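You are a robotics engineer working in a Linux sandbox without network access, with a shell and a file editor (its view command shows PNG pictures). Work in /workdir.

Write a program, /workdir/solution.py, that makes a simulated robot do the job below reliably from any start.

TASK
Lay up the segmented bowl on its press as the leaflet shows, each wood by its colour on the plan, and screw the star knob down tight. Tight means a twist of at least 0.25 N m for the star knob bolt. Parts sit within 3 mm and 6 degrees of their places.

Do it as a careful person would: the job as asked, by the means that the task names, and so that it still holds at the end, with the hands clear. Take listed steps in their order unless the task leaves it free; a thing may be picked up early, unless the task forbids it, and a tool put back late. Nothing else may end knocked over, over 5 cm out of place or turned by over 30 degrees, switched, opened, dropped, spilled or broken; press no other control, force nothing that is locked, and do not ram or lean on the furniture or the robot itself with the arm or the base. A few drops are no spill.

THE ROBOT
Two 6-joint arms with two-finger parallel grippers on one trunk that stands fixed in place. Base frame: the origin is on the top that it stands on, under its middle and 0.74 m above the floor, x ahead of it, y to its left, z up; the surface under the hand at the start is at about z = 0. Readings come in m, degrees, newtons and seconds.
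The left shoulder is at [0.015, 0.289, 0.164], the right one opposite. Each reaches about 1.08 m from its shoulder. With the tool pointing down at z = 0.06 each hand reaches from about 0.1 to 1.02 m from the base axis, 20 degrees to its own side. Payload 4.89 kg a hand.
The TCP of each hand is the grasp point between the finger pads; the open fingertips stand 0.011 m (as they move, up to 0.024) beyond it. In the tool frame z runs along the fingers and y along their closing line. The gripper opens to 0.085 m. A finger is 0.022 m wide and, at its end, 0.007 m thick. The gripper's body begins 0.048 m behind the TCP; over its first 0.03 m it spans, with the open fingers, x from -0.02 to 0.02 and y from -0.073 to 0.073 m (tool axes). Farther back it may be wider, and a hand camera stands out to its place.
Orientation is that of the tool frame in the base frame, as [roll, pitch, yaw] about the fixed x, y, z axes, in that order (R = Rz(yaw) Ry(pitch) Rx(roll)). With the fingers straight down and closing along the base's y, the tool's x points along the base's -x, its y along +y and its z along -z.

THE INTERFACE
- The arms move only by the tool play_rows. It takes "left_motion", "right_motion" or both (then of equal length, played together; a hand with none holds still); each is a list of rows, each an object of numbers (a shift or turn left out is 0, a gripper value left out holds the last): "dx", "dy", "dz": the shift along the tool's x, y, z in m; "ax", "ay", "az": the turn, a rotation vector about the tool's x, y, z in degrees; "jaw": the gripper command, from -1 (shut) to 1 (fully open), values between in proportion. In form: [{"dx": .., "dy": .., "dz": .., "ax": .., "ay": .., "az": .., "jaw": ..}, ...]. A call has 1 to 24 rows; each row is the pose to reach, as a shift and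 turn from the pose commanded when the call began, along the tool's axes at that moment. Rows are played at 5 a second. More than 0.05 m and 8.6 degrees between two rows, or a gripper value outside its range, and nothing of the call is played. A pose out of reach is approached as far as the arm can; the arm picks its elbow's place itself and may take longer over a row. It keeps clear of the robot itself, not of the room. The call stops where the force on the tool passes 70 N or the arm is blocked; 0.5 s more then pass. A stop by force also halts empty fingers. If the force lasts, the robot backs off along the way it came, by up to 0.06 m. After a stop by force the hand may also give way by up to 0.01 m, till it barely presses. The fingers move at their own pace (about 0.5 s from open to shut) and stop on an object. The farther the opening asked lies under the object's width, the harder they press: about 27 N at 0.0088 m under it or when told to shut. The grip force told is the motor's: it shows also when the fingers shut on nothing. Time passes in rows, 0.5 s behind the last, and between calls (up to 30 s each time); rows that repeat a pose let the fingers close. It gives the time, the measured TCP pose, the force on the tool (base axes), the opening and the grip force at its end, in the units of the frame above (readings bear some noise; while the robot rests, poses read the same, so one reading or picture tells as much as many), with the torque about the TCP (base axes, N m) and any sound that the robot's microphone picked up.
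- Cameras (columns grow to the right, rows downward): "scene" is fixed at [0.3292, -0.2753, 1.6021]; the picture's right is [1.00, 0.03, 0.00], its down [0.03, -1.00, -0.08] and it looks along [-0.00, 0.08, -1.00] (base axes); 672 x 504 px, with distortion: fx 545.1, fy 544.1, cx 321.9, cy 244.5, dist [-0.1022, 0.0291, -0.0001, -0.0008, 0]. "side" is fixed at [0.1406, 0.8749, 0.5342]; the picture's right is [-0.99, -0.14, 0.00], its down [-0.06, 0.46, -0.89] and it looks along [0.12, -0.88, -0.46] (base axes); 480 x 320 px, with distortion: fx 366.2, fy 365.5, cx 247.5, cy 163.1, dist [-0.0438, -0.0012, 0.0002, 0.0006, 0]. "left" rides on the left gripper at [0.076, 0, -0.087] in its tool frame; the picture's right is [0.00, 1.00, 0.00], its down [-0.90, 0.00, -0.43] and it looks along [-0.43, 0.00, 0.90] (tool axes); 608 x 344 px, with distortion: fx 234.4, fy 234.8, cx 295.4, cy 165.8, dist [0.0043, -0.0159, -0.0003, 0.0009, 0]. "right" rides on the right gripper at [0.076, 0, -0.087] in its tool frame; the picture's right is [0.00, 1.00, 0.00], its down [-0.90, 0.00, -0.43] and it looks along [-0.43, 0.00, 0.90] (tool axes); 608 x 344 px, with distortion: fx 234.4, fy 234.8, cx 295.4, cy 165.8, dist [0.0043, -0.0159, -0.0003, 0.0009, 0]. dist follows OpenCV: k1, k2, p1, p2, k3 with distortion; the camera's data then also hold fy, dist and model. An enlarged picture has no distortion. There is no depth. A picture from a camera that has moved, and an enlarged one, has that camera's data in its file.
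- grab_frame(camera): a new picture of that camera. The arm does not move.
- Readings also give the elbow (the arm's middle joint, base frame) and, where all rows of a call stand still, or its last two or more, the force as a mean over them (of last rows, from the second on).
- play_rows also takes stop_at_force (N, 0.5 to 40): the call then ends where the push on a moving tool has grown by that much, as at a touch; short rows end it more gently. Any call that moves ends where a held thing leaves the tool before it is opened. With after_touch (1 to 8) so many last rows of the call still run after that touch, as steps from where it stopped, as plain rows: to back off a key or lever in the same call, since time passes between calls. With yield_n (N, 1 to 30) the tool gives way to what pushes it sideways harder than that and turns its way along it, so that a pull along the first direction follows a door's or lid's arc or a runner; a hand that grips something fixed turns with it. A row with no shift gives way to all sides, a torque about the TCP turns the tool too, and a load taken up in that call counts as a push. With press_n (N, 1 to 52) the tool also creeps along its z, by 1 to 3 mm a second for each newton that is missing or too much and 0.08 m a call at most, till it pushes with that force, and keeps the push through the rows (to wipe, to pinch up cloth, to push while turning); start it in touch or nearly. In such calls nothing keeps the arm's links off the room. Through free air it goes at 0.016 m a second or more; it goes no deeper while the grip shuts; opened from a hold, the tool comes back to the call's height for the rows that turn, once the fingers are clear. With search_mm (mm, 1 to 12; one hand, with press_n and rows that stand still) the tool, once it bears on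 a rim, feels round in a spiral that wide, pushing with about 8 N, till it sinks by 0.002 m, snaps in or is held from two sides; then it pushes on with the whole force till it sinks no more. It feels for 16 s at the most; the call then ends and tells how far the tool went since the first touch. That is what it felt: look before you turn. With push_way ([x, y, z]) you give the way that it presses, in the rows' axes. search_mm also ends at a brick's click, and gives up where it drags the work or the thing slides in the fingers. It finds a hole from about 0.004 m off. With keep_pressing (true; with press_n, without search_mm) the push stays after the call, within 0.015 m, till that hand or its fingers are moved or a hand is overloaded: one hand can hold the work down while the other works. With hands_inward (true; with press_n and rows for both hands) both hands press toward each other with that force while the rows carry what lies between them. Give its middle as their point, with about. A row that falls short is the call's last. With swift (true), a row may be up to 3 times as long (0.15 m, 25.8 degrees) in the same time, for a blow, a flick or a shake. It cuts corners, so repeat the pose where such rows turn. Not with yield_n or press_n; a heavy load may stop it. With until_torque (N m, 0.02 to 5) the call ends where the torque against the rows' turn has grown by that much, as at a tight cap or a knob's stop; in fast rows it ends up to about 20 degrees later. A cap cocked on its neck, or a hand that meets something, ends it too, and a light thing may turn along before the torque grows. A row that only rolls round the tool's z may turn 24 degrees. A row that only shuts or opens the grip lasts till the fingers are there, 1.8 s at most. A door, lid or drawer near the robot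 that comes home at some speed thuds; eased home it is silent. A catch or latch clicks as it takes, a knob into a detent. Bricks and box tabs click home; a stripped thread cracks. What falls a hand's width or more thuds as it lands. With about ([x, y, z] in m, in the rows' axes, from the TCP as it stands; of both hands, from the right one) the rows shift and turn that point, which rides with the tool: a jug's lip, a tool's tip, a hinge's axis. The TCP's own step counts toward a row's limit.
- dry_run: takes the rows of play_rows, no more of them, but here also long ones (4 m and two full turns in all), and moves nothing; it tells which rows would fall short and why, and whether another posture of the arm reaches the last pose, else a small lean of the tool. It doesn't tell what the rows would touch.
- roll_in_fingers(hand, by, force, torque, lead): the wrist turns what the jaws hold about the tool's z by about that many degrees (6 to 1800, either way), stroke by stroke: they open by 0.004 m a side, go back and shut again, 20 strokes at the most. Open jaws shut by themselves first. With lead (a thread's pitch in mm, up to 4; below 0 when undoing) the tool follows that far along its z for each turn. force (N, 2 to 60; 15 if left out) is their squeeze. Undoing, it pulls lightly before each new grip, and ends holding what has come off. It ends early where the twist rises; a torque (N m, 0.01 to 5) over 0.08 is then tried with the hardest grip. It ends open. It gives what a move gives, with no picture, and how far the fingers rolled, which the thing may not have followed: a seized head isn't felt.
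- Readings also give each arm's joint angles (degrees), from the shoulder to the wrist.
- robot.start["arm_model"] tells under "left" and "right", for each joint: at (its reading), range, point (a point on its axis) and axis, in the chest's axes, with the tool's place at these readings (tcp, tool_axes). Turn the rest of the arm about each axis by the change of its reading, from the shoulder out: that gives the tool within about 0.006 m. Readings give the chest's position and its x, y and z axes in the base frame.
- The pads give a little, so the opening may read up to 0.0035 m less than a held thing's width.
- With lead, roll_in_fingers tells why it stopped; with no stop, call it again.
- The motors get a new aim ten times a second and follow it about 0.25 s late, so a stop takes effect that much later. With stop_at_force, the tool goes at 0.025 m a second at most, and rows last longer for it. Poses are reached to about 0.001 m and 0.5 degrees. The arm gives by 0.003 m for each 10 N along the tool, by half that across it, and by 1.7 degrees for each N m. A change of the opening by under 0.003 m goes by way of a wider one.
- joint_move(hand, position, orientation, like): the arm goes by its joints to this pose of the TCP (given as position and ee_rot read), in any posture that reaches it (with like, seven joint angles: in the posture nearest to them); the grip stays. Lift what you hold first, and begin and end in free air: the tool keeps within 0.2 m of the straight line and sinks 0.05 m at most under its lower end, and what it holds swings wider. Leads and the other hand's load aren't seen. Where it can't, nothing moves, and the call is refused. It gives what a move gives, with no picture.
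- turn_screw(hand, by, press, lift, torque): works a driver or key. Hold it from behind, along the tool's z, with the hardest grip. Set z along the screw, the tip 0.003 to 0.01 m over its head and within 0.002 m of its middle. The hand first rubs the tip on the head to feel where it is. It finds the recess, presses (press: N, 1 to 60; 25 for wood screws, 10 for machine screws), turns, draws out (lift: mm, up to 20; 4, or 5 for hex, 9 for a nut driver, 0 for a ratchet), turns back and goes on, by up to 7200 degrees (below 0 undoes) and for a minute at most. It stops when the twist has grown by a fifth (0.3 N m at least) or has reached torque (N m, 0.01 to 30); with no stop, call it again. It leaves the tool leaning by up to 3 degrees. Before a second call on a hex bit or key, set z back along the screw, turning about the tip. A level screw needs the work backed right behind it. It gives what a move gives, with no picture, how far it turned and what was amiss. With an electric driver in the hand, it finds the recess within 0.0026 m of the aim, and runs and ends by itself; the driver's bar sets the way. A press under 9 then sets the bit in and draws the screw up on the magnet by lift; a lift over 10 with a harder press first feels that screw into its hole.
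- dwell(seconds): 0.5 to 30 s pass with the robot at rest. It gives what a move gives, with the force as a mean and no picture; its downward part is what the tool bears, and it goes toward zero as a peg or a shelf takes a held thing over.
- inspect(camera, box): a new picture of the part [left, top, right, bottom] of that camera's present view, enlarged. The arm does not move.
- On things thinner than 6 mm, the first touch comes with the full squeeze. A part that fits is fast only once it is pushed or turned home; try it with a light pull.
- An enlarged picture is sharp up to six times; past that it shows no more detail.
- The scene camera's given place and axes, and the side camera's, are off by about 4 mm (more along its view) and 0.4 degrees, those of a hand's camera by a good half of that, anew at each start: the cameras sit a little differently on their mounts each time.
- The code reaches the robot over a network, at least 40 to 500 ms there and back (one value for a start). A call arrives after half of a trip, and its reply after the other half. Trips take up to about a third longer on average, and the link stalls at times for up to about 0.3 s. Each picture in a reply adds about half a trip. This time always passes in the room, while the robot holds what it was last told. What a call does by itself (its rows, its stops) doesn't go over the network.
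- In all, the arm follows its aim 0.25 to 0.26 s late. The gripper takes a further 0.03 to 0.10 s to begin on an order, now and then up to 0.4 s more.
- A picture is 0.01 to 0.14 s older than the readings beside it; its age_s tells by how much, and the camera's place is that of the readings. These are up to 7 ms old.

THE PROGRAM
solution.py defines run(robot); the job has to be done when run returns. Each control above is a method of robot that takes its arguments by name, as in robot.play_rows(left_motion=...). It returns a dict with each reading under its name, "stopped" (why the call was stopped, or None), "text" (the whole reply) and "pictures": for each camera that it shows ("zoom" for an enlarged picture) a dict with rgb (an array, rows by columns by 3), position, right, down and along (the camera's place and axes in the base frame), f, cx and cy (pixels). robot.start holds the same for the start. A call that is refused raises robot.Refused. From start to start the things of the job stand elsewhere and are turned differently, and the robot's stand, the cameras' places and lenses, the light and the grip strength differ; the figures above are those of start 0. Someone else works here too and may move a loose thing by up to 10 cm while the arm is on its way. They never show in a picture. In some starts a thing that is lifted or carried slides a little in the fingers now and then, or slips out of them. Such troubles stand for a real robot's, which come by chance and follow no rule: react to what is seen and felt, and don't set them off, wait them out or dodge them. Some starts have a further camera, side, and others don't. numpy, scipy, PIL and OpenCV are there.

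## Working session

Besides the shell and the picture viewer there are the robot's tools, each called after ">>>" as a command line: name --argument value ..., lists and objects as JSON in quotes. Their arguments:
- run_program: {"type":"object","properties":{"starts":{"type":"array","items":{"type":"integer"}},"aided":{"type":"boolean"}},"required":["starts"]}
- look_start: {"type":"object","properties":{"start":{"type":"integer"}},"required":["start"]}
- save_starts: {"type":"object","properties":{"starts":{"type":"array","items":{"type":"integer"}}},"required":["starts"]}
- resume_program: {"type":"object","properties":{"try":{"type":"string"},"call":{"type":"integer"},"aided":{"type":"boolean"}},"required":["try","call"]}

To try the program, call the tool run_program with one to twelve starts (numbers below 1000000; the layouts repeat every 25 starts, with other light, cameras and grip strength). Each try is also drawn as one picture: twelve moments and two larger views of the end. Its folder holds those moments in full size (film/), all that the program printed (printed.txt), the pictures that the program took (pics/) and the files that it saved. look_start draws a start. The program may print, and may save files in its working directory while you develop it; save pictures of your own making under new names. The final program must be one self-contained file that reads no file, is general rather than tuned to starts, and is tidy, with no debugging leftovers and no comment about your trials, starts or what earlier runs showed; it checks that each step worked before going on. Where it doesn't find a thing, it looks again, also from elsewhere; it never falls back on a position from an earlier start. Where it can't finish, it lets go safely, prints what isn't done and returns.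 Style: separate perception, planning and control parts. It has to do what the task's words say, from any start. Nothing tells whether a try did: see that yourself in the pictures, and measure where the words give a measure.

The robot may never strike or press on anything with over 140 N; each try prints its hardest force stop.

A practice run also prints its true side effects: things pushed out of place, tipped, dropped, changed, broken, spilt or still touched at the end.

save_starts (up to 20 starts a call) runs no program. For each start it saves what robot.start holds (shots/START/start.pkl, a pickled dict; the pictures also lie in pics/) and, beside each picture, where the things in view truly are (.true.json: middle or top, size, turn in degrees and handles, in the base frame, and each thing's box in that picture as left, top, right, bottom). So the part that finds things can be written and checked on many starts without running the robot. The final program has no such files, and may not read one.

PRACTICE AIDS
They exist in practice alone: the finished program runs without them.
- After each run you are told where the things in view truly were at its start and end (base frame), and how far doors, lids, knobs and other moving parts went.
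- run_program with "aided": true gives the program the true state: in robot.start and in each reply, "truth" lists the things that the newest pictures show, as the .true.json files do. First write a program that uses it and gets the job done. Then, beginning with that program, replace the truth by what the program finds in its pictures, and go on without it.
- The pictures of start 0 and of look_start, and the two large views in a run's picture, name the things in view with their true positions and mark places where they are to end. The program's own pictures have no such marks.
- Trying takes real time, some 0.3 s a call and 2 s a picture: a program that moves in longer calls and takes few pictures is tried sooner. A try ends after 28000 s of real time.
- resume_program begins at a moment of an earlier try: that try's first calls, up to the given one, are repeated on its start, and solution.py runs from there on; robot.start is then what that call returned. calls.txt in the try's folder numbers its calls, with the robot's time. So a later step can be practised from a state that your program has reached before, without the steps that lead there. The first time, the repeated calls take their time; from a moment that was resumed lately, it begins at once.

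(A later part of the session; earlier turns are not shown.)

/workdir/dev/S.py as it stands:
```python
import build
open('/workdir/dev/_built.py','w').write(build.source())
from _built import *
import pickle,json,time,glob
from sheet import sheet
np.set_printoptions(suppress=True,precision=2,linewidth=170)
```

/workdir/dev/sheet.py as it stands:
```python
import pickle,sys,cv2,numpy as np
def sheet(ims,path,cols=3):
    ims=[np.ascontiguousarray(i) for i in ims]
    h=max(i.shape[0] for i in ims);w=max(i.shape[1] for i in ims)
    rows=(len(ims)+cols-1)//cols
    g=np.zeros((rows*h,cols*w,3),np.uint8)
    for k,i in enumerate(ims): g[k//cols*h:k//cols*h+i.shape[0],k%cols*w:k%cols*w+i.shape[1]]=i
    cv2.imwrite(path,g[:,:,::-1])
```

```bash
cd /workdir; ls; ls src dev; wc -l src/*.py; ls runs 2>/dev/null | tail -20; cat dev/lg.sh; cat dev/show.py; cat dev/L.py
```

```text
dev
pics
runs
shots
solution.py
src
start0
dev:
L.py
S.py
V.py
_built.py
a.png
b.png
ba.py
build.py
c.png
cal1.pkl
cal2.pkl
d.png
e.py
e1.py
e2.py
e3.py
ed.py
f1.py
g1.py
g2.py
geo.py
hooks.py
kin0.py
lay.py
lc.png
lg.sh
lib0.py
lr.png
m0.png
m1.png
m1.py
m2.png
m2.py
m3.png
m3.py
m4.py
m5.png
m5.py
m6.py
m7.png
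m7.py
mont.py
o1.txt
o2.txt
p1.py
p2.py
p3.py
p4.py
q1.py
q10.py
q11.py
q2.py
q3.py
q4.py
q5.py
q6.py
q7.py
q8.py
q9.py
r1.py
r_016_start0.png
r_016_start5.png
r_016_start7.png
res.py
sb.png
sc.png
sheet.py
show.py
t0.py
t1.py
t2.py
t3.py
t4.py
t5.py
t6.py
t_survey.py
v1.py
v2.py

src:
00_geometry.py
10_models.py
20_picture.py
21_edges.py
22_finder.py
23_search.py
24_world.py
30_kinematics.py
31_space.py
32_transfer.py
40_control.py
50_job.py
   158 src/00_geometry.py
   254 src/10_models.py
    82 src/20_picture.py
   223 src/21_edges.py
   151 src/22_finder.py
   123 src/23_search.py
   151 src/24_world.py
    81 src/30_kinematics.py
   125 src/31_space.py
   197 src/32_transfer.py
   166 src/40_control.py
   445 src/50_job.py
  2156 total
014_start1
015_start1
016_start0
016_start15
016_start5
016_start7
017_start1
017_start3
018_start1
019_start15
019_start2
019_start4
019_start9
020_start2
021_start28
021_start30
021_start36
021_start37
021_start40
021_start44
#!/bin/bash
# digest of a run
for d in /workdir/runs/$1*; do echo "#### $(basename $d)"; grep -E "trouble|END|done|knob gap|twists|hunt|REJECTED|survey|Error|left out|^== .* False|stopped|fell short" $d/log.txt | grep -v "FORCE\|until_torque" | cut -c1-${2:-190}; done
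# python show.py WIDTH RUN fitno|path ... [RUN ...]
import cv2,sys,glob
from sheet import sheet
W=int(sys.argv[1]);ims=[]
for a in sys.argv[2:]:
    if '_start' in a: d=glob.glob(f'/workdir/runs/{a}')[0]+'/';continue
    f=d+(f'fit{int(a):03d}.jpg' if a.isdigit() else a)
    i=cv2.imread(sorted(glob.glob(f))[0])[...,::-1];k=W/max(i.shape[1],i.shape[0]*1.2)
    ims.append(cv2.resize(i,None,fx=k,fy=k,interpolation=cv2.INTER_AREA))
sheet(ims,'/workdir/dev/a.png',max(1,min(len(ims),1700//W)))
from S import *
SHAPES = {s.name: s for s in (*COUNTS, HOLDER, LEAFLET, PRESS, UNSEEN, MAST, ROOM, ARM_BASE)}
def rd(run): return glob.glob(f'/workdir/runs/{run}*')[0]
def state(run,name):
    d=pickle.load(open(f'{rd(run)}/{name}.pkl','rb'));st=d['start']
    ch={s:Chain(1000*np.add(st['chest position'],st['arm_model'][s]['point'][0])) for s in('left','right')}
    w=World([c.shoulder for c in ch.values()]);w.plan=Plan(*d['plan']);w.room=Thing(ROOM,shift(*w.plan.pose[:2,3]))
    for k in ('fixtures','loose','seated'): setattr(w,k,[Thing(SHAPES[n],p) for n,p in d[k]])
    return w,Planner(w,ch),d
def pic(t): return Picture(cv2.imdecode(t[0],1),*t[1:])
def fitdata(run,n):
    d=pickle.load(open(f'{rd(run)}/fit{n:03d}.pkl','rb'))
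    d['views']=[(pic(p),b) for p,b in d['views']];d['others']=[Thing(SHAPES[n],p) for n,p in d['others']];d['thing']=Thing(SHAPES[d['shape']],d['pose'])
    return d
def survey(run,n):
    p,b=pickle.load(open(f'{rd(run)}/survey{n:04d}.pkl','rb'));return pic(p),b
```

```bash
cd /workdir; cat src/23_search.py src/24_world.py
```

```text
# how often a thing of each colour (the rows; the last stands for anything else) is seen as each colour
SEEN_AS = np.array([[0.89, 0.04, 0.02, 0.02, 0.01, 0.01, 0.01],
                    [0.04, 0.57, 0.25, 0.05, 0.01, 0.07, 0.01],
                    [0.01, 0.05, 0.60, 0.30, 0.01, 0.02, 0.01],
                    [0.01, 0.02, 0.07, 0.65, 0.16, 0.07, 0.02],
                    [0.01, 0.01, 0.02, 0.08, 0.70, 0.13, 0.05],
                    [0.01, 0.08, 0.03, 0.05, 0.04, 0.74, 0.05],
                    [0.01, 0.01, 0.01, 0.01, 0.04, 0.03, 0.89],
                    [0.10, 0.37, 0.25, 0.10, 0.03, 0.10, 0.05]])
CLEAR_SUPPORT = 0.85
CHANCE = np.random.default_rng(0)


def colour_index(colour):
    return [*COLOURS, "mixed"].index(colour)


def evidence(view, shape, backdrop):
    """For each pixel, from -1 to 1, how much better the shape explains its colour than the backdrop does."""
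    picture, balls = view
    odds = np.clip(np.log(SEEN_AS[colour_index(shape.colour)] / SEEN_AS) / 2, -1, 1).astype(np.float32)
    return odds[backdrop, colour_labels(picture)] * (picture.rgb.any(-1) & ~robot_silhouette(picture, balls))


def likely_places(view, shape, backdrop, most):
    """The pixels round which a picture shows most of a shape's colour that nothing known explains."""
    picture = view[0]
    size = 0.35 * min(shape.reach, 40.0) * picture.pixels_per_mm(picture.eye * (1, 1, 0))
    promise, pixels = cv2.GaussianBlur(np.maximum(evidence(view, shape, backdrop), -0.3), (0, 0), size), []
    promise[backdrop == colour_index("mixed")] = 0
    for _ in range(most):
        _, peak, _, pixel = cv2.minMaxLoc(promise)
        if peak > 0.18:
            pixels.append(pixel)
            cv2.circle(promise, pixel, round(4 * size), 0.0, -1)
    return pixels


def covering_poses(thing, pictures, evidences, spread, axes, most):
    """Different poses, within spread of a thing's along and about axes, in which it covers most evidence."""
    held, spread = inverse(axes) @ thing.pose, np.array(spread, float)
    points, normals = carry(held, thing.shape.surface[0]), thing.shape.surface[1] @ held[:3, :3].T

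    def scores(twists):
        turns = (axes[:3, :3] @ Rotation.from_rotvec(twists[:, 3:], degrees=True).as_matrix()).swapaxes(1, 2)
        places, outward = points @ turns + carry(axes, twists[:, :3])[:, None], normals @ turns
        total = 0.1 * np.minimum(places[..., 2].min(1) + 1.5, 0)
        for picture, values in zip(pictures, evidences):
            rays = picture.eye - places
            areas = np.maximum(np.sum(outward * rays, -1), 0) / length(rays) ** 3
            covered = cv2.remap(values, picture.project(places).astype(np.float32), None, cv2.INTER_LINEAR)
            total += 4 * length(picture.eye - thing.centre) ** 2 * np.mean(areas * covered, 1) / len(pictures)
        return total

    twists = CHANCE.uniform(-spread, spread, (300 * most, 6))
    for step, kept in zip(np.geomspace(0.3, 0.012, 20), np.geomspace(20 * most, 4 * most, 20).astype(int)):
        twists = twists[np.argsort(-scores(twists))[:kept]]
        trials = twists[:, None] + CHANCE.normal(0, step, (kept, 10, 6)) * np.minimum(spread, 80)
        trials = np.concatenate([twists[:, None], np.clip(trials, -1.5 * spread, 1.5 * spread)], 1)
        twists = trials[np.arange(kept), scores(trials.reshape(-1, 6)).reshape(kept, -1).argmax(1)]
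    poses = []
    for twist in twists[np.argsort(-scores(twists))]:
        pose = Thing(thing.shape, axes @ from_twist(twist) @ held).tidied().pose
        if len(poses) < most and all(np.any(np.greater(apart(pose, other), (3, 8))) for other in poses):
            poses.append(pose)
    return poses


def sunk(thing, others):
    """Whether a pose would put a thing into the table, or deeper into another thing than a dowel goes."""
    points = carry(thing.pose, thing.shape.surface[0])
    return thing.corners[:, 2].min() < -4 or any(other.distance(points).min() < -DOWEL_HEIGHT for other in others)


def search(thing, views, world, wide, narrow, axes, most=4):
    """Finds a thing by its colour within a wide spread, then by its edges within a narrow one.

    Returns the best fit and its support.
    """
    others = world.near(thing, 90)
    evidences = [evidence(view, thing.shape, world.backdrop(view[0], thing)) for view in views]
    poses = covering_poses(thing, [picture for picture, _ in views], evidences, wide, axes, most)
    fits = [refine(Thing(thing.shape, pose), views, narrow, (4.0, 2.5, 1.5, 0.8, 0.5), others,
                   axes @ shift(*carry(inverse(axes), carry(pose, carry(inverse(thing.pose), axes[:3, 3])))))
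            for pose in poses]
    return max((fit for fit in fits if not sunk(fit[0], others)), key=lambda fit: fit[1], default=(thing, 0.0))


def follow(thing, views, world, narrow, reaches, wide, axes):
    """A thing's pose near the believed one, or None. Where its edges do not fit clearly, the search is wider."""
    fit = refine(thing, views, narrow, reaches, world.near(thing), axes)
    if fit[1] < CLEAR_SUPPORT:
        searched = search(thing, views, world, wide, narrow, axes)
        fit = searched if searched[1] > fit[1] + 0.05 else fit
    return fit[0].pose if fit[1] > thing.shape.least_support else None


def at_rest(thing, view, world, doubt):
    """The pose of a thing that rests within doubt mm of where it is believed to be."""
    narrow = np.array([doubt, doubt, 1.5, 0.7, 0.7, doubt * bool(thing.shape.period)])
    reaches = [reach for reach in (6.0, 3.0) if reach <= doubt] + [1.5, 0.8, 0.5]
    return follow(thing, [view], world, narrow, reaches, narrow * (1.5, 1.5, 0.5, 0.5, 0.5, 1.5), frame(thing.centre))


def in_hand(thing, views, world, tool):
    """The pose of a thing that the pads hold: it may have slid between them, or turned about their line."""
    return follow(thing, views, world, (3.0, 0.8, 3.0, 1.5, 5.0, 1.5), (4.0, 2.0, 1.0, 0.6), (14, 1, 14, 4, 30, 2), tool)


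def anywhere(shape, place, views, world):
    """A part that lies near a place in any pose, fitted to views from several sides; None if none fits."""
    guess, leeway = Thing(shape, frame(place - shape.heart)), 15 + 0.6 * shape.reach
    fits = []
    for _ in range(5):
        fits.append(search(guess, views, world, (leeway, leeway, 35, 180, 180, 180), (4, 4, 4, 8, 8, 8), frame(place), 12))
        if fits[-1][1] > shape.least_support + 0.22:
            break
    thing, support = max(fits, key=lambda fit: fit[1])
    if shape is RING:
        thing, support = refine(by_its_holes(views[0][0], thing.tidied()), views, (2,) * 6, (1.5, 0.8), world.near(thing))
    return thing.tidied() if support > shape.least_support + 0.12 else None


COUNTS = {SHORT_CREAM: 4, SHORT_BROWN: 4, LONG_RED: 4, LONG_CREAM: 4, RING: 1, PLATE: 1, WASHER: 1, BOLT: 1}
SEARCH_ORDER = ((PLATE,), (RING,), (HOLDER,), (SHORT_BROWN,), (LONG_RED,), (SHORT_CREAM, LONG_CREAM), (BOLT,), (WASHER,))
UNSEEN = Shape("what may stand on the table", "mixed", [
    box((290, 850), (-700, 700), (0, 115)), box((-100, 850), (-700, 700), (0, 40)),
    box((0, 6), (-300, 300), (0, 306), shift(590, 150) @ turn("y", 29))])
WITHIN_REACH = np.array([(-40.0, -720.0), (770.0, 560.0)])


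class World:
    """What is known to stand where."""

    def __init__(self, shoulders):
        self.robot = [Thing(MAST, np.eye(4))] + [Thing(ARM_BASE, shift(x, y)) for x, y, _ in shoulders]
        self.fixtures = [Thing(UNSEEN, np.eye(4))]
        self.loose, self.seated = [], []
        self.room = Thing(ROOM, shift(350))
        self.plan = None

    @property
    def bench(self):
        """The two far corners of the table's top."""
        return BENCH + self.room.pose[:2, 3]

    def things(self, without=None):
        everything = [self.room, *self.robot, *self.fixtures, *self.loose, *self.seated]
        return [thing for thing in everything if thing is not without]

    def near(self, thing, distance=60.0):
        return [other for other in self.things(thing) if other.distance(thing.centre) < distance + thing.shape.reach]

    def count(self, shape):
        return sum(thing.shape is shape for thing in self.seated)

    def on_press(self, shape):
        return next(thing for thing in self.seated if thing.shape is shape)

    def unseated(self):
        """The kinds of parts that have yet to go onto the press, in the leaflet's order."""
        return [shape for shape, count in COUNTS.items() if self.count(shape) < count]

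    def lacking(self, shape):
        """How many things of a kind are not known."""
        return COUNTS.get(shape, 1) - sum(thing.shape is shape for thing in self.loose + self.seated)

    def missing(self):
        return [shape for shape in COUNTS if self.lacking(shape) > 0]

    def over_press(self, thing):
        return length(thing.centre[:2] - self.plan.pose[:2, 3]) < PRESS_RADIUS

    def stack_top(self):
        """The height of the press with what is seated on it."""
        return max(thing.corners[:, 2].max() for thing in self.fixtures[:1] + self.seated)

    def resting_place(self, place):
        """Where the middle of a part would be that had come down at a place."""
        column = spaced((*place[:2], 0), (*place[:2], 130), 27)
        solid = np.min([thing.distance(column) for thing in self.fixtures[:1] + self.seated], 0) < 6
        return column[np.flatnonzero(solid).max(initial=0)] + 14 * UP

    def backdrop(self, picture, without=None):
        """For each pixel of a picture, the colour that what is known would give it."""
        places = picture.on_level(picture.pixels, 0.0)
        ahead = (places - picture.eye) @ picture.pose[:3, 2] > 0
        table = ahead & np.all((places[..., :2] > self.bench[0]) & (places[..., :2] < self.bench[1]), -1)
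        labels = np.where(table, colour_index("table"), colour_index("mixed"))
        press, *leaflet = self.fixtures
        labels[silhouette(picture, press)] = colour_index("tan")
        for colour, covered in self.plan.coloured(picture):
            labels[covered & ahead] = colour_index(colour)
        for thing in [Thing(DISC, press.pose), *self.seated, *sorted(self.loose, key=lambda other: other.centre[2])]:
            if thing is not without:
                labels[silhouette(picture, thing)] = colour_index(thing.shape.colour)
        for thing in leaflet + self.robot:
            labels[grown(silhouette(picture, thing), 4)] = colour_index("mixed")
        return labels

    def table_tint(self, views):
        """How the camera that took some views sees the bare table."""
        return np.median(np.vstack([
            picture.tints[(self.backdrop(picture) == colour_index("table")) & ~robot_silhouette(picture, balls)]
            for picture, balls in views]), 0)

    def odd_places(self, view):
        """Places at which a view shows the colour of a missing part."""
        picture, backdrop = view[0], self.backdrop(view[0])
        pixels = [pixel for shape in self.missing() for pixel in likely_places(view, shape, backdrop, 3)]
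        rough = [self.resting_place(picture.on_level(pixel, 25.0)) for pixel in pixels]
        return [self.resting_place(picture.on_level(pixel, place[2])) for pixel, place in zip(pixels, rough)]

    def find_fixtures(self, view, balls):
        """Finds the press with its plan, and the leaflet."""
        finder = Finder(view, balls, self.robot, 18, WITHIN_REACH)
        press, leaflet = finder.find([PRESS], least_score=0.6), finder.find([LEAFLET], least_score=0.12)
        if not press:
            raise Trouble("the press is not in sight")
        self.plan = fit_plan(Plan.read(view, press[0]), [(view, balls)], press, np.zeros(6), (6, 3, 2))[0]
        self.fixtures = [Thing(PRESS, self.plan.pose), *leaflet]
        self.room = Thing(ROOM, shift(*self.plan.pose[:2, 3]))

    def find_loose(self, view, balls, doubt):
        """Replaces what is known of the things at ease by what a top view of the whole table shows."""
        finder = Finder(view, balls, self.robot, doubt, self.bench)
        self.loose = [thing for thing in self.loose if not thing.at_ease]
        for thing in self.fixtures + self.seated + self.loose:
            finder.account_for(thing)
        for shapes in SEARCH_ORDER:
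            wanted = [shape for shape in shapes if self.lacking(shape) > 0]
            for thing in finder.find(wanted, sum(map(self.lacking, wanted))) if wanted else ():
                if self.lacking(thing.shape) > 0:
                    self.loose.append(by_its_holes(view, thing) if thing.shape is RING else
                                      self.propped(thing) if thing.shape is BOLT else thing)

    def propped(self, bolt):
        """A lying bolt, with its tip raised onto what is under it."""
        underside = spaced((4.6, 0, -SHAFT_LENGTH), (4.6, 0, -30), 30)
        for angle in np.arange(0, 15, 0.5):
            pose = bolt.pose @ shift(21, 0, 11) @ turn("y", angle) @ shift(-21, 0, -11)
            if self.fixtures[0].distance(carry(pose, underside)).min() > -0.5:
                return Thing(BOLT, pose)
        return bolt

    def forget_near(self, place):
        """Forgets the loose parts at a place, so that they are looked for afresh."""
        self.loose = [thing for thing in self.loose
                      if thing.shape not in COUNTS or length(thing.centre[:2] - place[:2]) > 25]

    def seats(self, shape):
        """The poses in which a kind of part may go onto the press now."""
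        if shape in (PLATE, WASHER, BOLT):
            below, height = {PLATE: (RING, RING_HEIGHT - SPIGOT_HEIGHT), WASHER: (PLATE, RECESS_FLOOR),
                             BOLT: (WASHER, WASHER_HEIGHT)}[shape]
            x, y, z = (self.plan.seats(RING)[0] if below is RING else self.on_press(below).pose)[:3, 3]
            return [flat(x, y, z + height, yaw) for yaw in range(0, 360, 30)]
        return [seat for seat in self.plan.seats(shape)
                if all(length(seat[:3, 3] - thing.pose[:3, 3]) > 10 for thing in self.seated)]

    def note_seated(self, thing):
        self.loose.remove(thing)
        self.seated.append(thing)

    def note_loose(self, thing):
        self.seated.remove(thing)
        self.loose.append(thing)

    def note_found(self, thing):
        self.loose.append(thing)
        if thing.shape is self.unseated()[0] and any(map(thing.sits_at, self.seats(thing.shape))):
            self.note_seated(thing)
```

```bash
cd /workdir; cat src/50_job.py
```

```text
# ======================================================================================
# The job
# ======================================================================================

# yaw and tilt of the tool, and its distance from the middle of the plan
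CALIBRATION_VIEWS = ((0, 0, 130), (90, 20, 100), (180, 0, 110), (-90, -15, 170), (-150, 20, 150), (45, -20, 100))
# how far above its seat each part first engages; the bolt's thread keeps it above its own
ENGAGEMENT = {PLATE: SPIGOT_HEIGHT, WASHER: BOSS_TOP - RECESS_FLOOR, BOLT: SHAFT_LENGTH + 4}
# places of the table at which a hand's camera looks for a missing part
LOOKOUTS = [(x, y, 0.0) for y in (-430, 0, 430) for x in (200, 520)]
TIGHT_TWIST = 0.5
MOST_TROUBLES_IN_A_ROW, MOST_STEPS = 8, 80


class Job:
    """The steps of the work. load is the part in the working hand and held its pose in the tool
    frame; at_stake is the part being dealt with, whose place is in doubt after a trouble."""

    def __init__(self, robot):
        self.link = Link(robot)
        self.arms = {side: Arm(self.link, side) for side in ("left", "right")}
        self.world = World([arm.chain.shoulder for arm in self.arms.values()])
        self.planner = Planner(self.world, {side: arm.chain for side, arm in self.arms.items()})
        self.scene_error = np.eye(4)
        self.working = None
        self.load = self.held = self.at_stake = None
        self.ready = self.tight = False

    @property
    def arm(self):
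        return self.arms[self.working]

    def other(self, arm):
        return next(other for other in self.arms.values() if other is not arm)

    @property
    def balls(self):
        return np.vstack([arm.balls for arm in self.arms.values()])

    # ---- Getting about

    def go(self, arm, goal, opening=None):
        """Brings an arm through free air to joint angles, or to a tool pose."""
        joints = goal if goal.ndim == 1 else arm.chain.joints(goal)[0]
        if np.isnan(joints).any():
            raise Trouble(f"a pose is out of the {arm.side} arm's reach")
        load, held = (self.load, self.held) if arm.side == self.working else (None, None)
        space = self.planner.space(arm.side, max(arm.opening, opening or 0), load, held, self.other(arm).balls)
        arm.travel(space, joints, opening)

    def reaches(self, arm, tool):
        """Tries to bring an empty, open hand to a pose to look from; returns whether it got there."""
        try:
            self.go(arm, tool, FULL_OPENING)
        except Trouble as trouble:
            print(f"a view is left out: {trouble}")
            return False
        return True

    def feel_to(self, tool, force=8.0):
        """Moves the working hand slowly to a pose at which it should meet nothing."""
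        stopped = self.arm.move(tool, stop_at_force=force)
        if stopped or apart(self.arm.pose, tool)[0] > 6:
            raise Trouble(f"the {self.working} hand did not get to its place: {stopped or 'it fell short'}")

    def park(self):
        for arm in self.arms.values():
            if np.abs(arm.joints - PARKED).max() > 4:
                self.go(arm, PARKED)
        self.working = None

    def call_up(self, side):
        """Lets an arm work, with the other one out of its way."""
        if self.working != side:
            self.park()
        self.working = side

    # ---- Looking

    def overview(self):
        """A top view of the whole table from the scene camera, and the robot's balls."""
        self.park()
        tiles = [tile.placed(self.scene_error @ tile.pose) for tile in self.link.tiles("scene", 3)]
        return top_view(tiles, (-110, 860), (-810, 710), 1.0), self.balls

    def calibrate(self, plan):
        """Measures the plan with the working hand's camera, and with it how that camera is mounted."""
        arm, views = self.arm, []
        middle = plan.pose[:3, 3] + PLAN_HEIGHT * UP
        tools = np.array([frame(middle) @ turn("z", yaw) @ turn("y", tilt) @ DOWN @ shift(z=-distance)
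                          for yaw, tilt, distance in CALIBRATION_VIEWS])
        tools = tools[self.planner.space(arm.side, FULL_OPENING).room_along(tools) > TRAVEL_MARGIN]
        for tool in tools[np.argsort(arm.chain.joints(tools)[:, 5])]:
            if self.reaches(arm, tool):
                views.append(arm.look(circle(middle, PRESS_RADIUS, 16)[:, :3], 20))
        things = self.world.things()
        plan = fit_plan(plan, views, things, np.zeros(6), (18, 10, 5))[0]
        plan, error, support = fit_plan(plan, views, things, (4, 4, 4, 0.5, 0.5, 0.5), (7, 4, 2, 1))
        if len(views) < 3 or support < 0.6:
            raise Trouble(f"the {arm.side} camera does not make out the plan")
        arm.camera_error, arm.table_tint = arm.camera_error @ error, self.world.table_tint(views)
        return plan

    def get_ready(self):
        """Finds everything, and makes the three cameras agree on where the press is."""
        view, balls = self.overview()
        self.world.find_fixtures(view, balls)
        self.world.find_loose(view, balls, 18)
        plans = []
        for side in ("right", "left"):
            self.call_up(side)
            plans.append(self.calibrate(self.world.plan))
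        pose = plans[0].pose @ from_twist(to_twist(inverse(plans[0].pose) @ plans[1].pose) / 2)
        correction = pose @ inverse(self.world.plan.pose)
        self.scene_error, view = correction @ self.scene_error, view.placed(correction @ view.pose)
        self.world.find_fixtures(view, balls)
        self.world.plan.pose = pose
        self.world.find_loose(view, balls, 8)
        self.ready = True
        self.hunt((view, balls), [])

    def look_at(self, place, distance, count):
        """Views of a place from different sides, as far as a hand gets there."""
        side, tools = self.planner.viewpoints(place, distance, count)
        for tool in tools:
            self.call_up(side)
            if self.reaches(self.arm, tool):
                yield self.arm.look()[0], self.balls

    def suspects(self, overview, leads):
        """Places at which a missing part may lie: seen from above, last known, or seen from a hand."""
        yield from sorted(self.world.odd_places(overview), key=lambda place: sum(length(place - lead) for lead in leads))
        yield from map(self.world.resting_place, leads)
        for lookout in leads + LOOKOUTS:
            for view in self.look_at(np.array(lookout), 220, 2):
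                yield from self.world.odd_places(view)

    def hunt(self, overview, leads):
        """Looks closely at one suspect place after another, until no part is missing."""
        suspects, visited = self.suspects(overview, leads), []
        while self.world.missing() and len(visited) < 12 and (place := next(suspects, None)) is not None:
            if all(length(place - other) > 20 for other in visited):
                visited.append(place)
                views = list(self.look_at(place, 70 + max(shape.reach for shape in self.world.missing()), 3))
                for shape in self.world.missing() if views else ():
                    thing = anywhere(shape, place, views, self.world)
                    print("   hunt", shape.name, place, len(views), thing and (thing.centre, lean(thing.pose))) #DEV
                    if thing is not None:
                        self.world.note_found(thing)

    def survey(self):
        """Finds the loose things afresh; where the part at stake was, only a close look counts."""
        overview, leads = self.overview(), []
        if self.at_stake in self.world.loose:
            self.world.loose.remove(self.at_stake)
            leads.append(self.at_stake.centre)
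        self.at_stake = None
        self.world.find_loose(*overview, 8)
        for lead in leads:
            self.world.forget_near(lead)
        self.hunt(overview, leads)

    def measure(self, thing, doubt):
        """Brings the pose of a thing that rests up to date, from where the hand is."""
        pose = at_rest(thing, self.arm.look(thing.corners, doubt + 6), self.world, doubt)
        if pose is None:
            raise Trouble(f"the {thing.shape.name} is not where it was")
        thing.pose = pose

    def check_load(self):
        self.load.pose = self.arm.pose @ self.held
        if not self.arm.holds_something:
            raise Trouble(f"the {self.load.shape.name} has slipped out of the fingers")

    def side_views(self):
        """The load as the idle hand sees it along the line of the pads: one view, or none."""
        helper, views = self.other(self.arm), []
        for tool in self.planner.crosswise(helper.side, self.load.centre, self.arm.pose[:3, 1], self.arm.balls)[:9:2]:
            if self.reaches(helper, tool):
                views.append((helper.look(self.load.corners, 20)[0], self.balls))
                break
        self.go(helper, PARKED)
        return views

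    def measure_load(self, from_two_sides=False):
        """Brings the pose of the thing in the hand up to date."""
        self.check_load()
        views = self.side_views() if from_two_sides else []
        thing, tool = self.load, self.arm.pose
        pose = in_hand(thing, [*views, self.arm.look(thing.corners, 14)], self.world, tool)
        if pose is None:
            raise Trouble(f"the {thing.shape.name} is not seen in the hand")
        thing.pose, self.held = pose, inverse(tool) @ pose

    # ---- Handling

    def pick(self, transfer):
        arm, thing, grip = self.arm, transfer.thing, transfer.grip
        self.go(arm, thing.pose @ grip.tool @ shift(z=-HOVER), transfer.opening)
        for back, doubt in ((32.0, 6.0), (0.0, 1.5)):
            self.measure(thing, doubt)
            tool = thing.pose @ grip.tool
            self.feel_to(tool @ shift(z=-back))
            arm.settle(tool @ shift(z=-back), 0.8, 2)
        arm.set_opening(0)
        if not -5.5 < arm.opening - grip.width < 4:
            arm.set_opening(transfer.opening)
            raise Trouble(f"the fingers did not close on the {thing.shape.name}")
        self.load, self.held = thing, inverse(grip.tool)
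        lifted = shift(z=max(10.0, self.rise_off_press())) @ tool
        if arm.play(straight(tool, lifted, 12, ROW_SWING) + straight(lifted, lifted @ shift(z=10 - HOVER), 30, ROW_SWING)):
            raise Trouble(f"the {thing.shape.name} was not lifted")

    def rise_off_press(self):
        """How far the load has to go straight up to be clear of the press."""
        self.load.pose = self.arm.pose @ self.held
        return max(0.0, self.world.stack_top() + 12 - self.load.corners[:, 2].min()) * self.world.over_press(self.load)

    def release(self):
        """Lets go of the load where it is and draws the hand back."""
        arm, thing = self.arm, self.load
        thing.pose = arm.pose @ self.held
        arm.set_opening(arm.opening + 11)
        self.load = self.held = None
        arm.move(arm.pose @ shift(z=-HOVER))

    def tool_for(self, pose):
        return pose @ inverse(self.held)

    def set_down(self, target):
        """Sets the load down on the table."""
        self.go(self.arm, self.tool_for(shift(z=45) @ target))
        with contextlib.suppress(Trouble):
            self.measure_load()
        self.check_load()
        self.arm.move(self.tool_for(shift(z=-4) @ target), stop_at_force=4)
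        self.release()

    def line_up(self, seat, height):
        """Brings the load from its waiting height to one just above its seat; wedges come in from outside."""
        if self.load.shape in SEGMENTS:
            self.feel_to(self.tool_for(seat @ shift(0, 3, 35)))
            self.feel_to(self.tool_for(seat @ shift(0, 3, height + 1)))
        self.feel_to(self.tool_for(seat @ shift(z=height)))

    def lower(self, seat, search):
        """Lowers the load onto its seat; returns whether it got there."""
        arm, shape = self.arm, self.load.shape
        slack = THREAD_TRAVEL + 1.5 if shape is BOLT else 1.6

        def height():
            return (arm.pose @ self.held)[2, 3] - seat[2, 3]

        if shape is BOLT:
            through_plate = seat @ shift(z=SHAFT_LENGTH - WASHER_HEIGHT - RECESS_FLOOR - 5)
            seat = frame((*self.world.plan.pose[:2, 3], seat[2, 3]), seat[:3, :3])
            ways = [through_plate, seat @ shift(z=25), seat @ shift(z=-2)]
        else:
            ways = [seat @ shift(z=-2.5)]
        for pose in ways:
            stopped = arm.move(self.tool_for(pose), 12, stop_at_force=10)
            self.check_load()
            if stopped and "force" not in stopped:
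                raise Trouble(f"lowering the {shape.name}: {stopped}")
            if stopped and height() > slack:
                caught_at = height()
                arm.push_down(15, **({"search_mm": 3} if search else {}))
                if height() > caught_at - 2:
                    break
        print("lowered", to_twist(inverse(seat) @ arm.pose @ self.held)) #DEV
        return height() < slack

    def seat(self, seat):
        """Fits the load onto the press and checks that it sits there."""
        thing, shape = self.load, self.load.shape
        self.go(self.arm, self.tool_for(shift(z=waiting_height(shape)) @ seat))
        self.measure_load()
        if shape not in (*SEGMENTS, RING):
            seat = seat @ turn("z", to_twist(inverse(seat) @ thing.pose)[5])
        entry = ENGAGEMENT.get(shape, DOWEL_HEIGHT) + 3
        self.line_up(seat, entry)
        for attempt in range(3):
            self.measure_load(from_two_sides=shape is BOLT)
            self.arm.settle(self.tool_for(seat @ shift(z=entry)), 0.5)
            if self.lower(seat, attempt > 0):
                break
            self.arm.move(shift(z=entry + seat[2, 3] - (self.arm.pose @ self.held)[2, 3]) @ self.arm.pose, 12)
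        else:
            raise Trouble(f"the {shape.name} does not go onto its seat")
        self.release()
        if shape is not BOLT:
            self.measure(thing, 3.0)
            print("SEATED", to_twist(inverse(seat) @ thing.pose)) #DEV
            if not thing.sits_at(seat):
                raise Trouble(f"the {shape.name} does not sit in its place")
        self.world.note_seated(thing)

    def transfer_next(self, shape):
        transfer, final = self.planner.next_transfer(shape, self.working)
        print("==", transfer.thing.shape.name, transfer.side, final, transfer.thing.pose[:3, 3], transfer.gap, round(transfer.cost, 1), round(lean(transfer.thing.pose @ transfer.grip.tool @ DOWN)), transfer.grip.width) #DEV
        self.at_stake = transfer.thing
        self.call_up(transfer.side)
        self.planner.failed.append((transfer.side, transfer.thing.pose @ transfer.grip.tool))
        self.pick(transfer)
        if final:
            self.seat(transfer.target)
        else:
            self.set_down(transfer.target)
        self.planner.failed.pop()
        self.at_stake = None

    # ---- The star knob

    def over_knob(self, height):
        """The working hand's pose, set upright on the press's axis with the TCP at a height."""
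        return flat(*self.world.plan.pose[:2, 3], height, bearing(-self.arm.pose[:3, 0])) @ DOWN

    def feel_knob(self):
        """Touches the knob with shut fingers; returns how far its collar stands above the washer."""
        down_top = self.world.on_press(WASHER).pose[2, 3] + WASHER_HEIGHT + KNOB_TOP
        above = self.over_knob(down_top + 50)
        self.feel_to(above)
        self.arm.set_opening(0)
        self.arm.move(self.over_knob(down_top + fingertip(0) - 10), stop_at_force=4)
        gap = self.arm.pose[2, 3] - fingertip(0) - down_top
        self.arm.move(above)
        return gap, down_top

    def twist_tight(self):
        """Turns on in small steps until the twist, which chatters, is high enough on average."""
        twists = []
        while len(twists) < 30 and self.arm.joints[5] < JOINT_HIGH[5]:
            self.arm.roll(2, 2)
            twists.append(self.arm.torque[2])
            if len(twists) >= 5 and np.mean(twists[-5:]) > TIGHT_TWIST:
                print("twists", np.array(twists)) #DEV
                return True
        print("twists not", np.array(twists)) #DEV
        return False

    def tighten(self):
        self.call_up("right")
        arm, bolt = self.arm, self.world.on_press(BOLT)
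        tools = np.array([flat(*bolt.pose[:2, 3], bolt.pose[2, 3] + 100, yaw) @ DOWN for yaw in range(0, 360, 15)])
        self.go(arm, tools[np.nanargmin(np.abs(arm.chain.joints(tools)[:, 5]))])
        gap, down_top = self.feel_knob()
        print("knob gap", gap) #DEV
        if not -7 < gap < THREAD_TRAVEL + 6:
            self.world.note_loose(bolt)
            self.at_stake = bolt
            raise Trouble("the star knob is not where it should stand")
        width, turned = 2 * KNOB_RADIUS, 0.0
        arm.set_opening(width + 12)
        for _ in range(12):
            arm.roll(-150 - arm.joints[5], 23.5)
            grip = self.over_knob(down_top + max(0.0, gap - THREAD_PITCH * turned / 360) - 15 + fingertip(width))
            self.feel_to(grip)
            arm.settle(grip, 0.5)
            arm.close_gently(width)
            if not width - 6 < arm.opening < width + 4:
                raise Trouble("the fingers did not close on the star knob")
            start = arm.joints[5]
            resists = arm.roll(120, 8, until_torque=0.2) or arm.roll(120, 8, until_torque=0.2)
            tight = resists and self.twist_tight()
            turned += arm.joints[5] - start
            arm.set_opening(width + 12)
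            if tight:
                break
        gap = self.feel_knob()[0]
        print("turned", turned, "knob gap", gap) #DEV
        if not tight or gap > 2.5:
            raise Trouble(f"the star knob is not down tight; its collar stands {gap:.1f} mm above the washer")
        self.tight = True

    # ---- The whole

    def put_load_away(self):
        """Sets the load down on a free place of the table or, where there is no way to one, right below."""
        arm, thing = self.arm, self.load
        arm.move(shift(z=self.rise_off_press()) @ arm.pose, 12)
        hold = Transfer(arm.side, thing, Grip(inverse(self.held), arm.opening, 0.0, False), 5.0, 0.0)
        options = [option for rest in thing.shape.rests for option in self.planner.onto_table(thing, [hold], rest)]
        if options:
            self.set_down(options[0].target)
        else:
            arm.move(shift(z=-5 - thing.corners[:, 2].min()) @ arm.pose, stop_at_force=4)
            self.release()

    def free_hand(self):
        """Empties the working hand and draws it back."""
        if self.load is not None:
            self.load.pose = self.arm.pose @ self.held
            if self.arm.holds_something:
                self.put_load_away()
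            self.load = self.held = None
        if self.working is not None:
            if self.arm.holds_something:
                self.arm.set_opening(self.arm.opening + 11)
            if self.arm.pose[2, 3] < 200:
                self.arm.move(self.arm.pose @ shift(z=-45), stop_at_force=15)

    def take_step(self, after_trouble):
        """Does the next piece of work in the leaflet's order."""
        if after_trouble:
            self.free_hand()
        if not self.ready:
            self.get_ready()
            return
        if after_trouble:
            self.survey()
        if self.world.unseated():
            self.transfer_next(self.world.unseated()[0])
        else:
            self.tighten()

    def finish(self):
        """Lets go, takes the hands out of the way and says how the job stands."""
        for step in (self.free_hand, self.park):
            try:
                step()
            except Trouble as trouble:
                print(f"trouble: {trouble}")
        for shape in self.world.unseated():
            print(f"not done: {COUNTS[shape] - self.world.count(shape)} x {shape.name} not on the press")
        print("done: the bowl is laid up and the star knob is tight" if self.tight
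              else "not done: the star knob is not tight")

    def carry_out(self):
        troubles = 0
        for _ in range(MOST_STEPS):
            try:
                self.take_step(troubles > 0)
                troubles = 0
            except Trouble as trouble:
                print(f"trouble: {trouble}")
                troubles += 1
            if self.tight or troubles > MOST_TROUBLES_IN_A_ROW:
                break
        self.finish()


def run(robot):
    Job(robot).carry_out()
```

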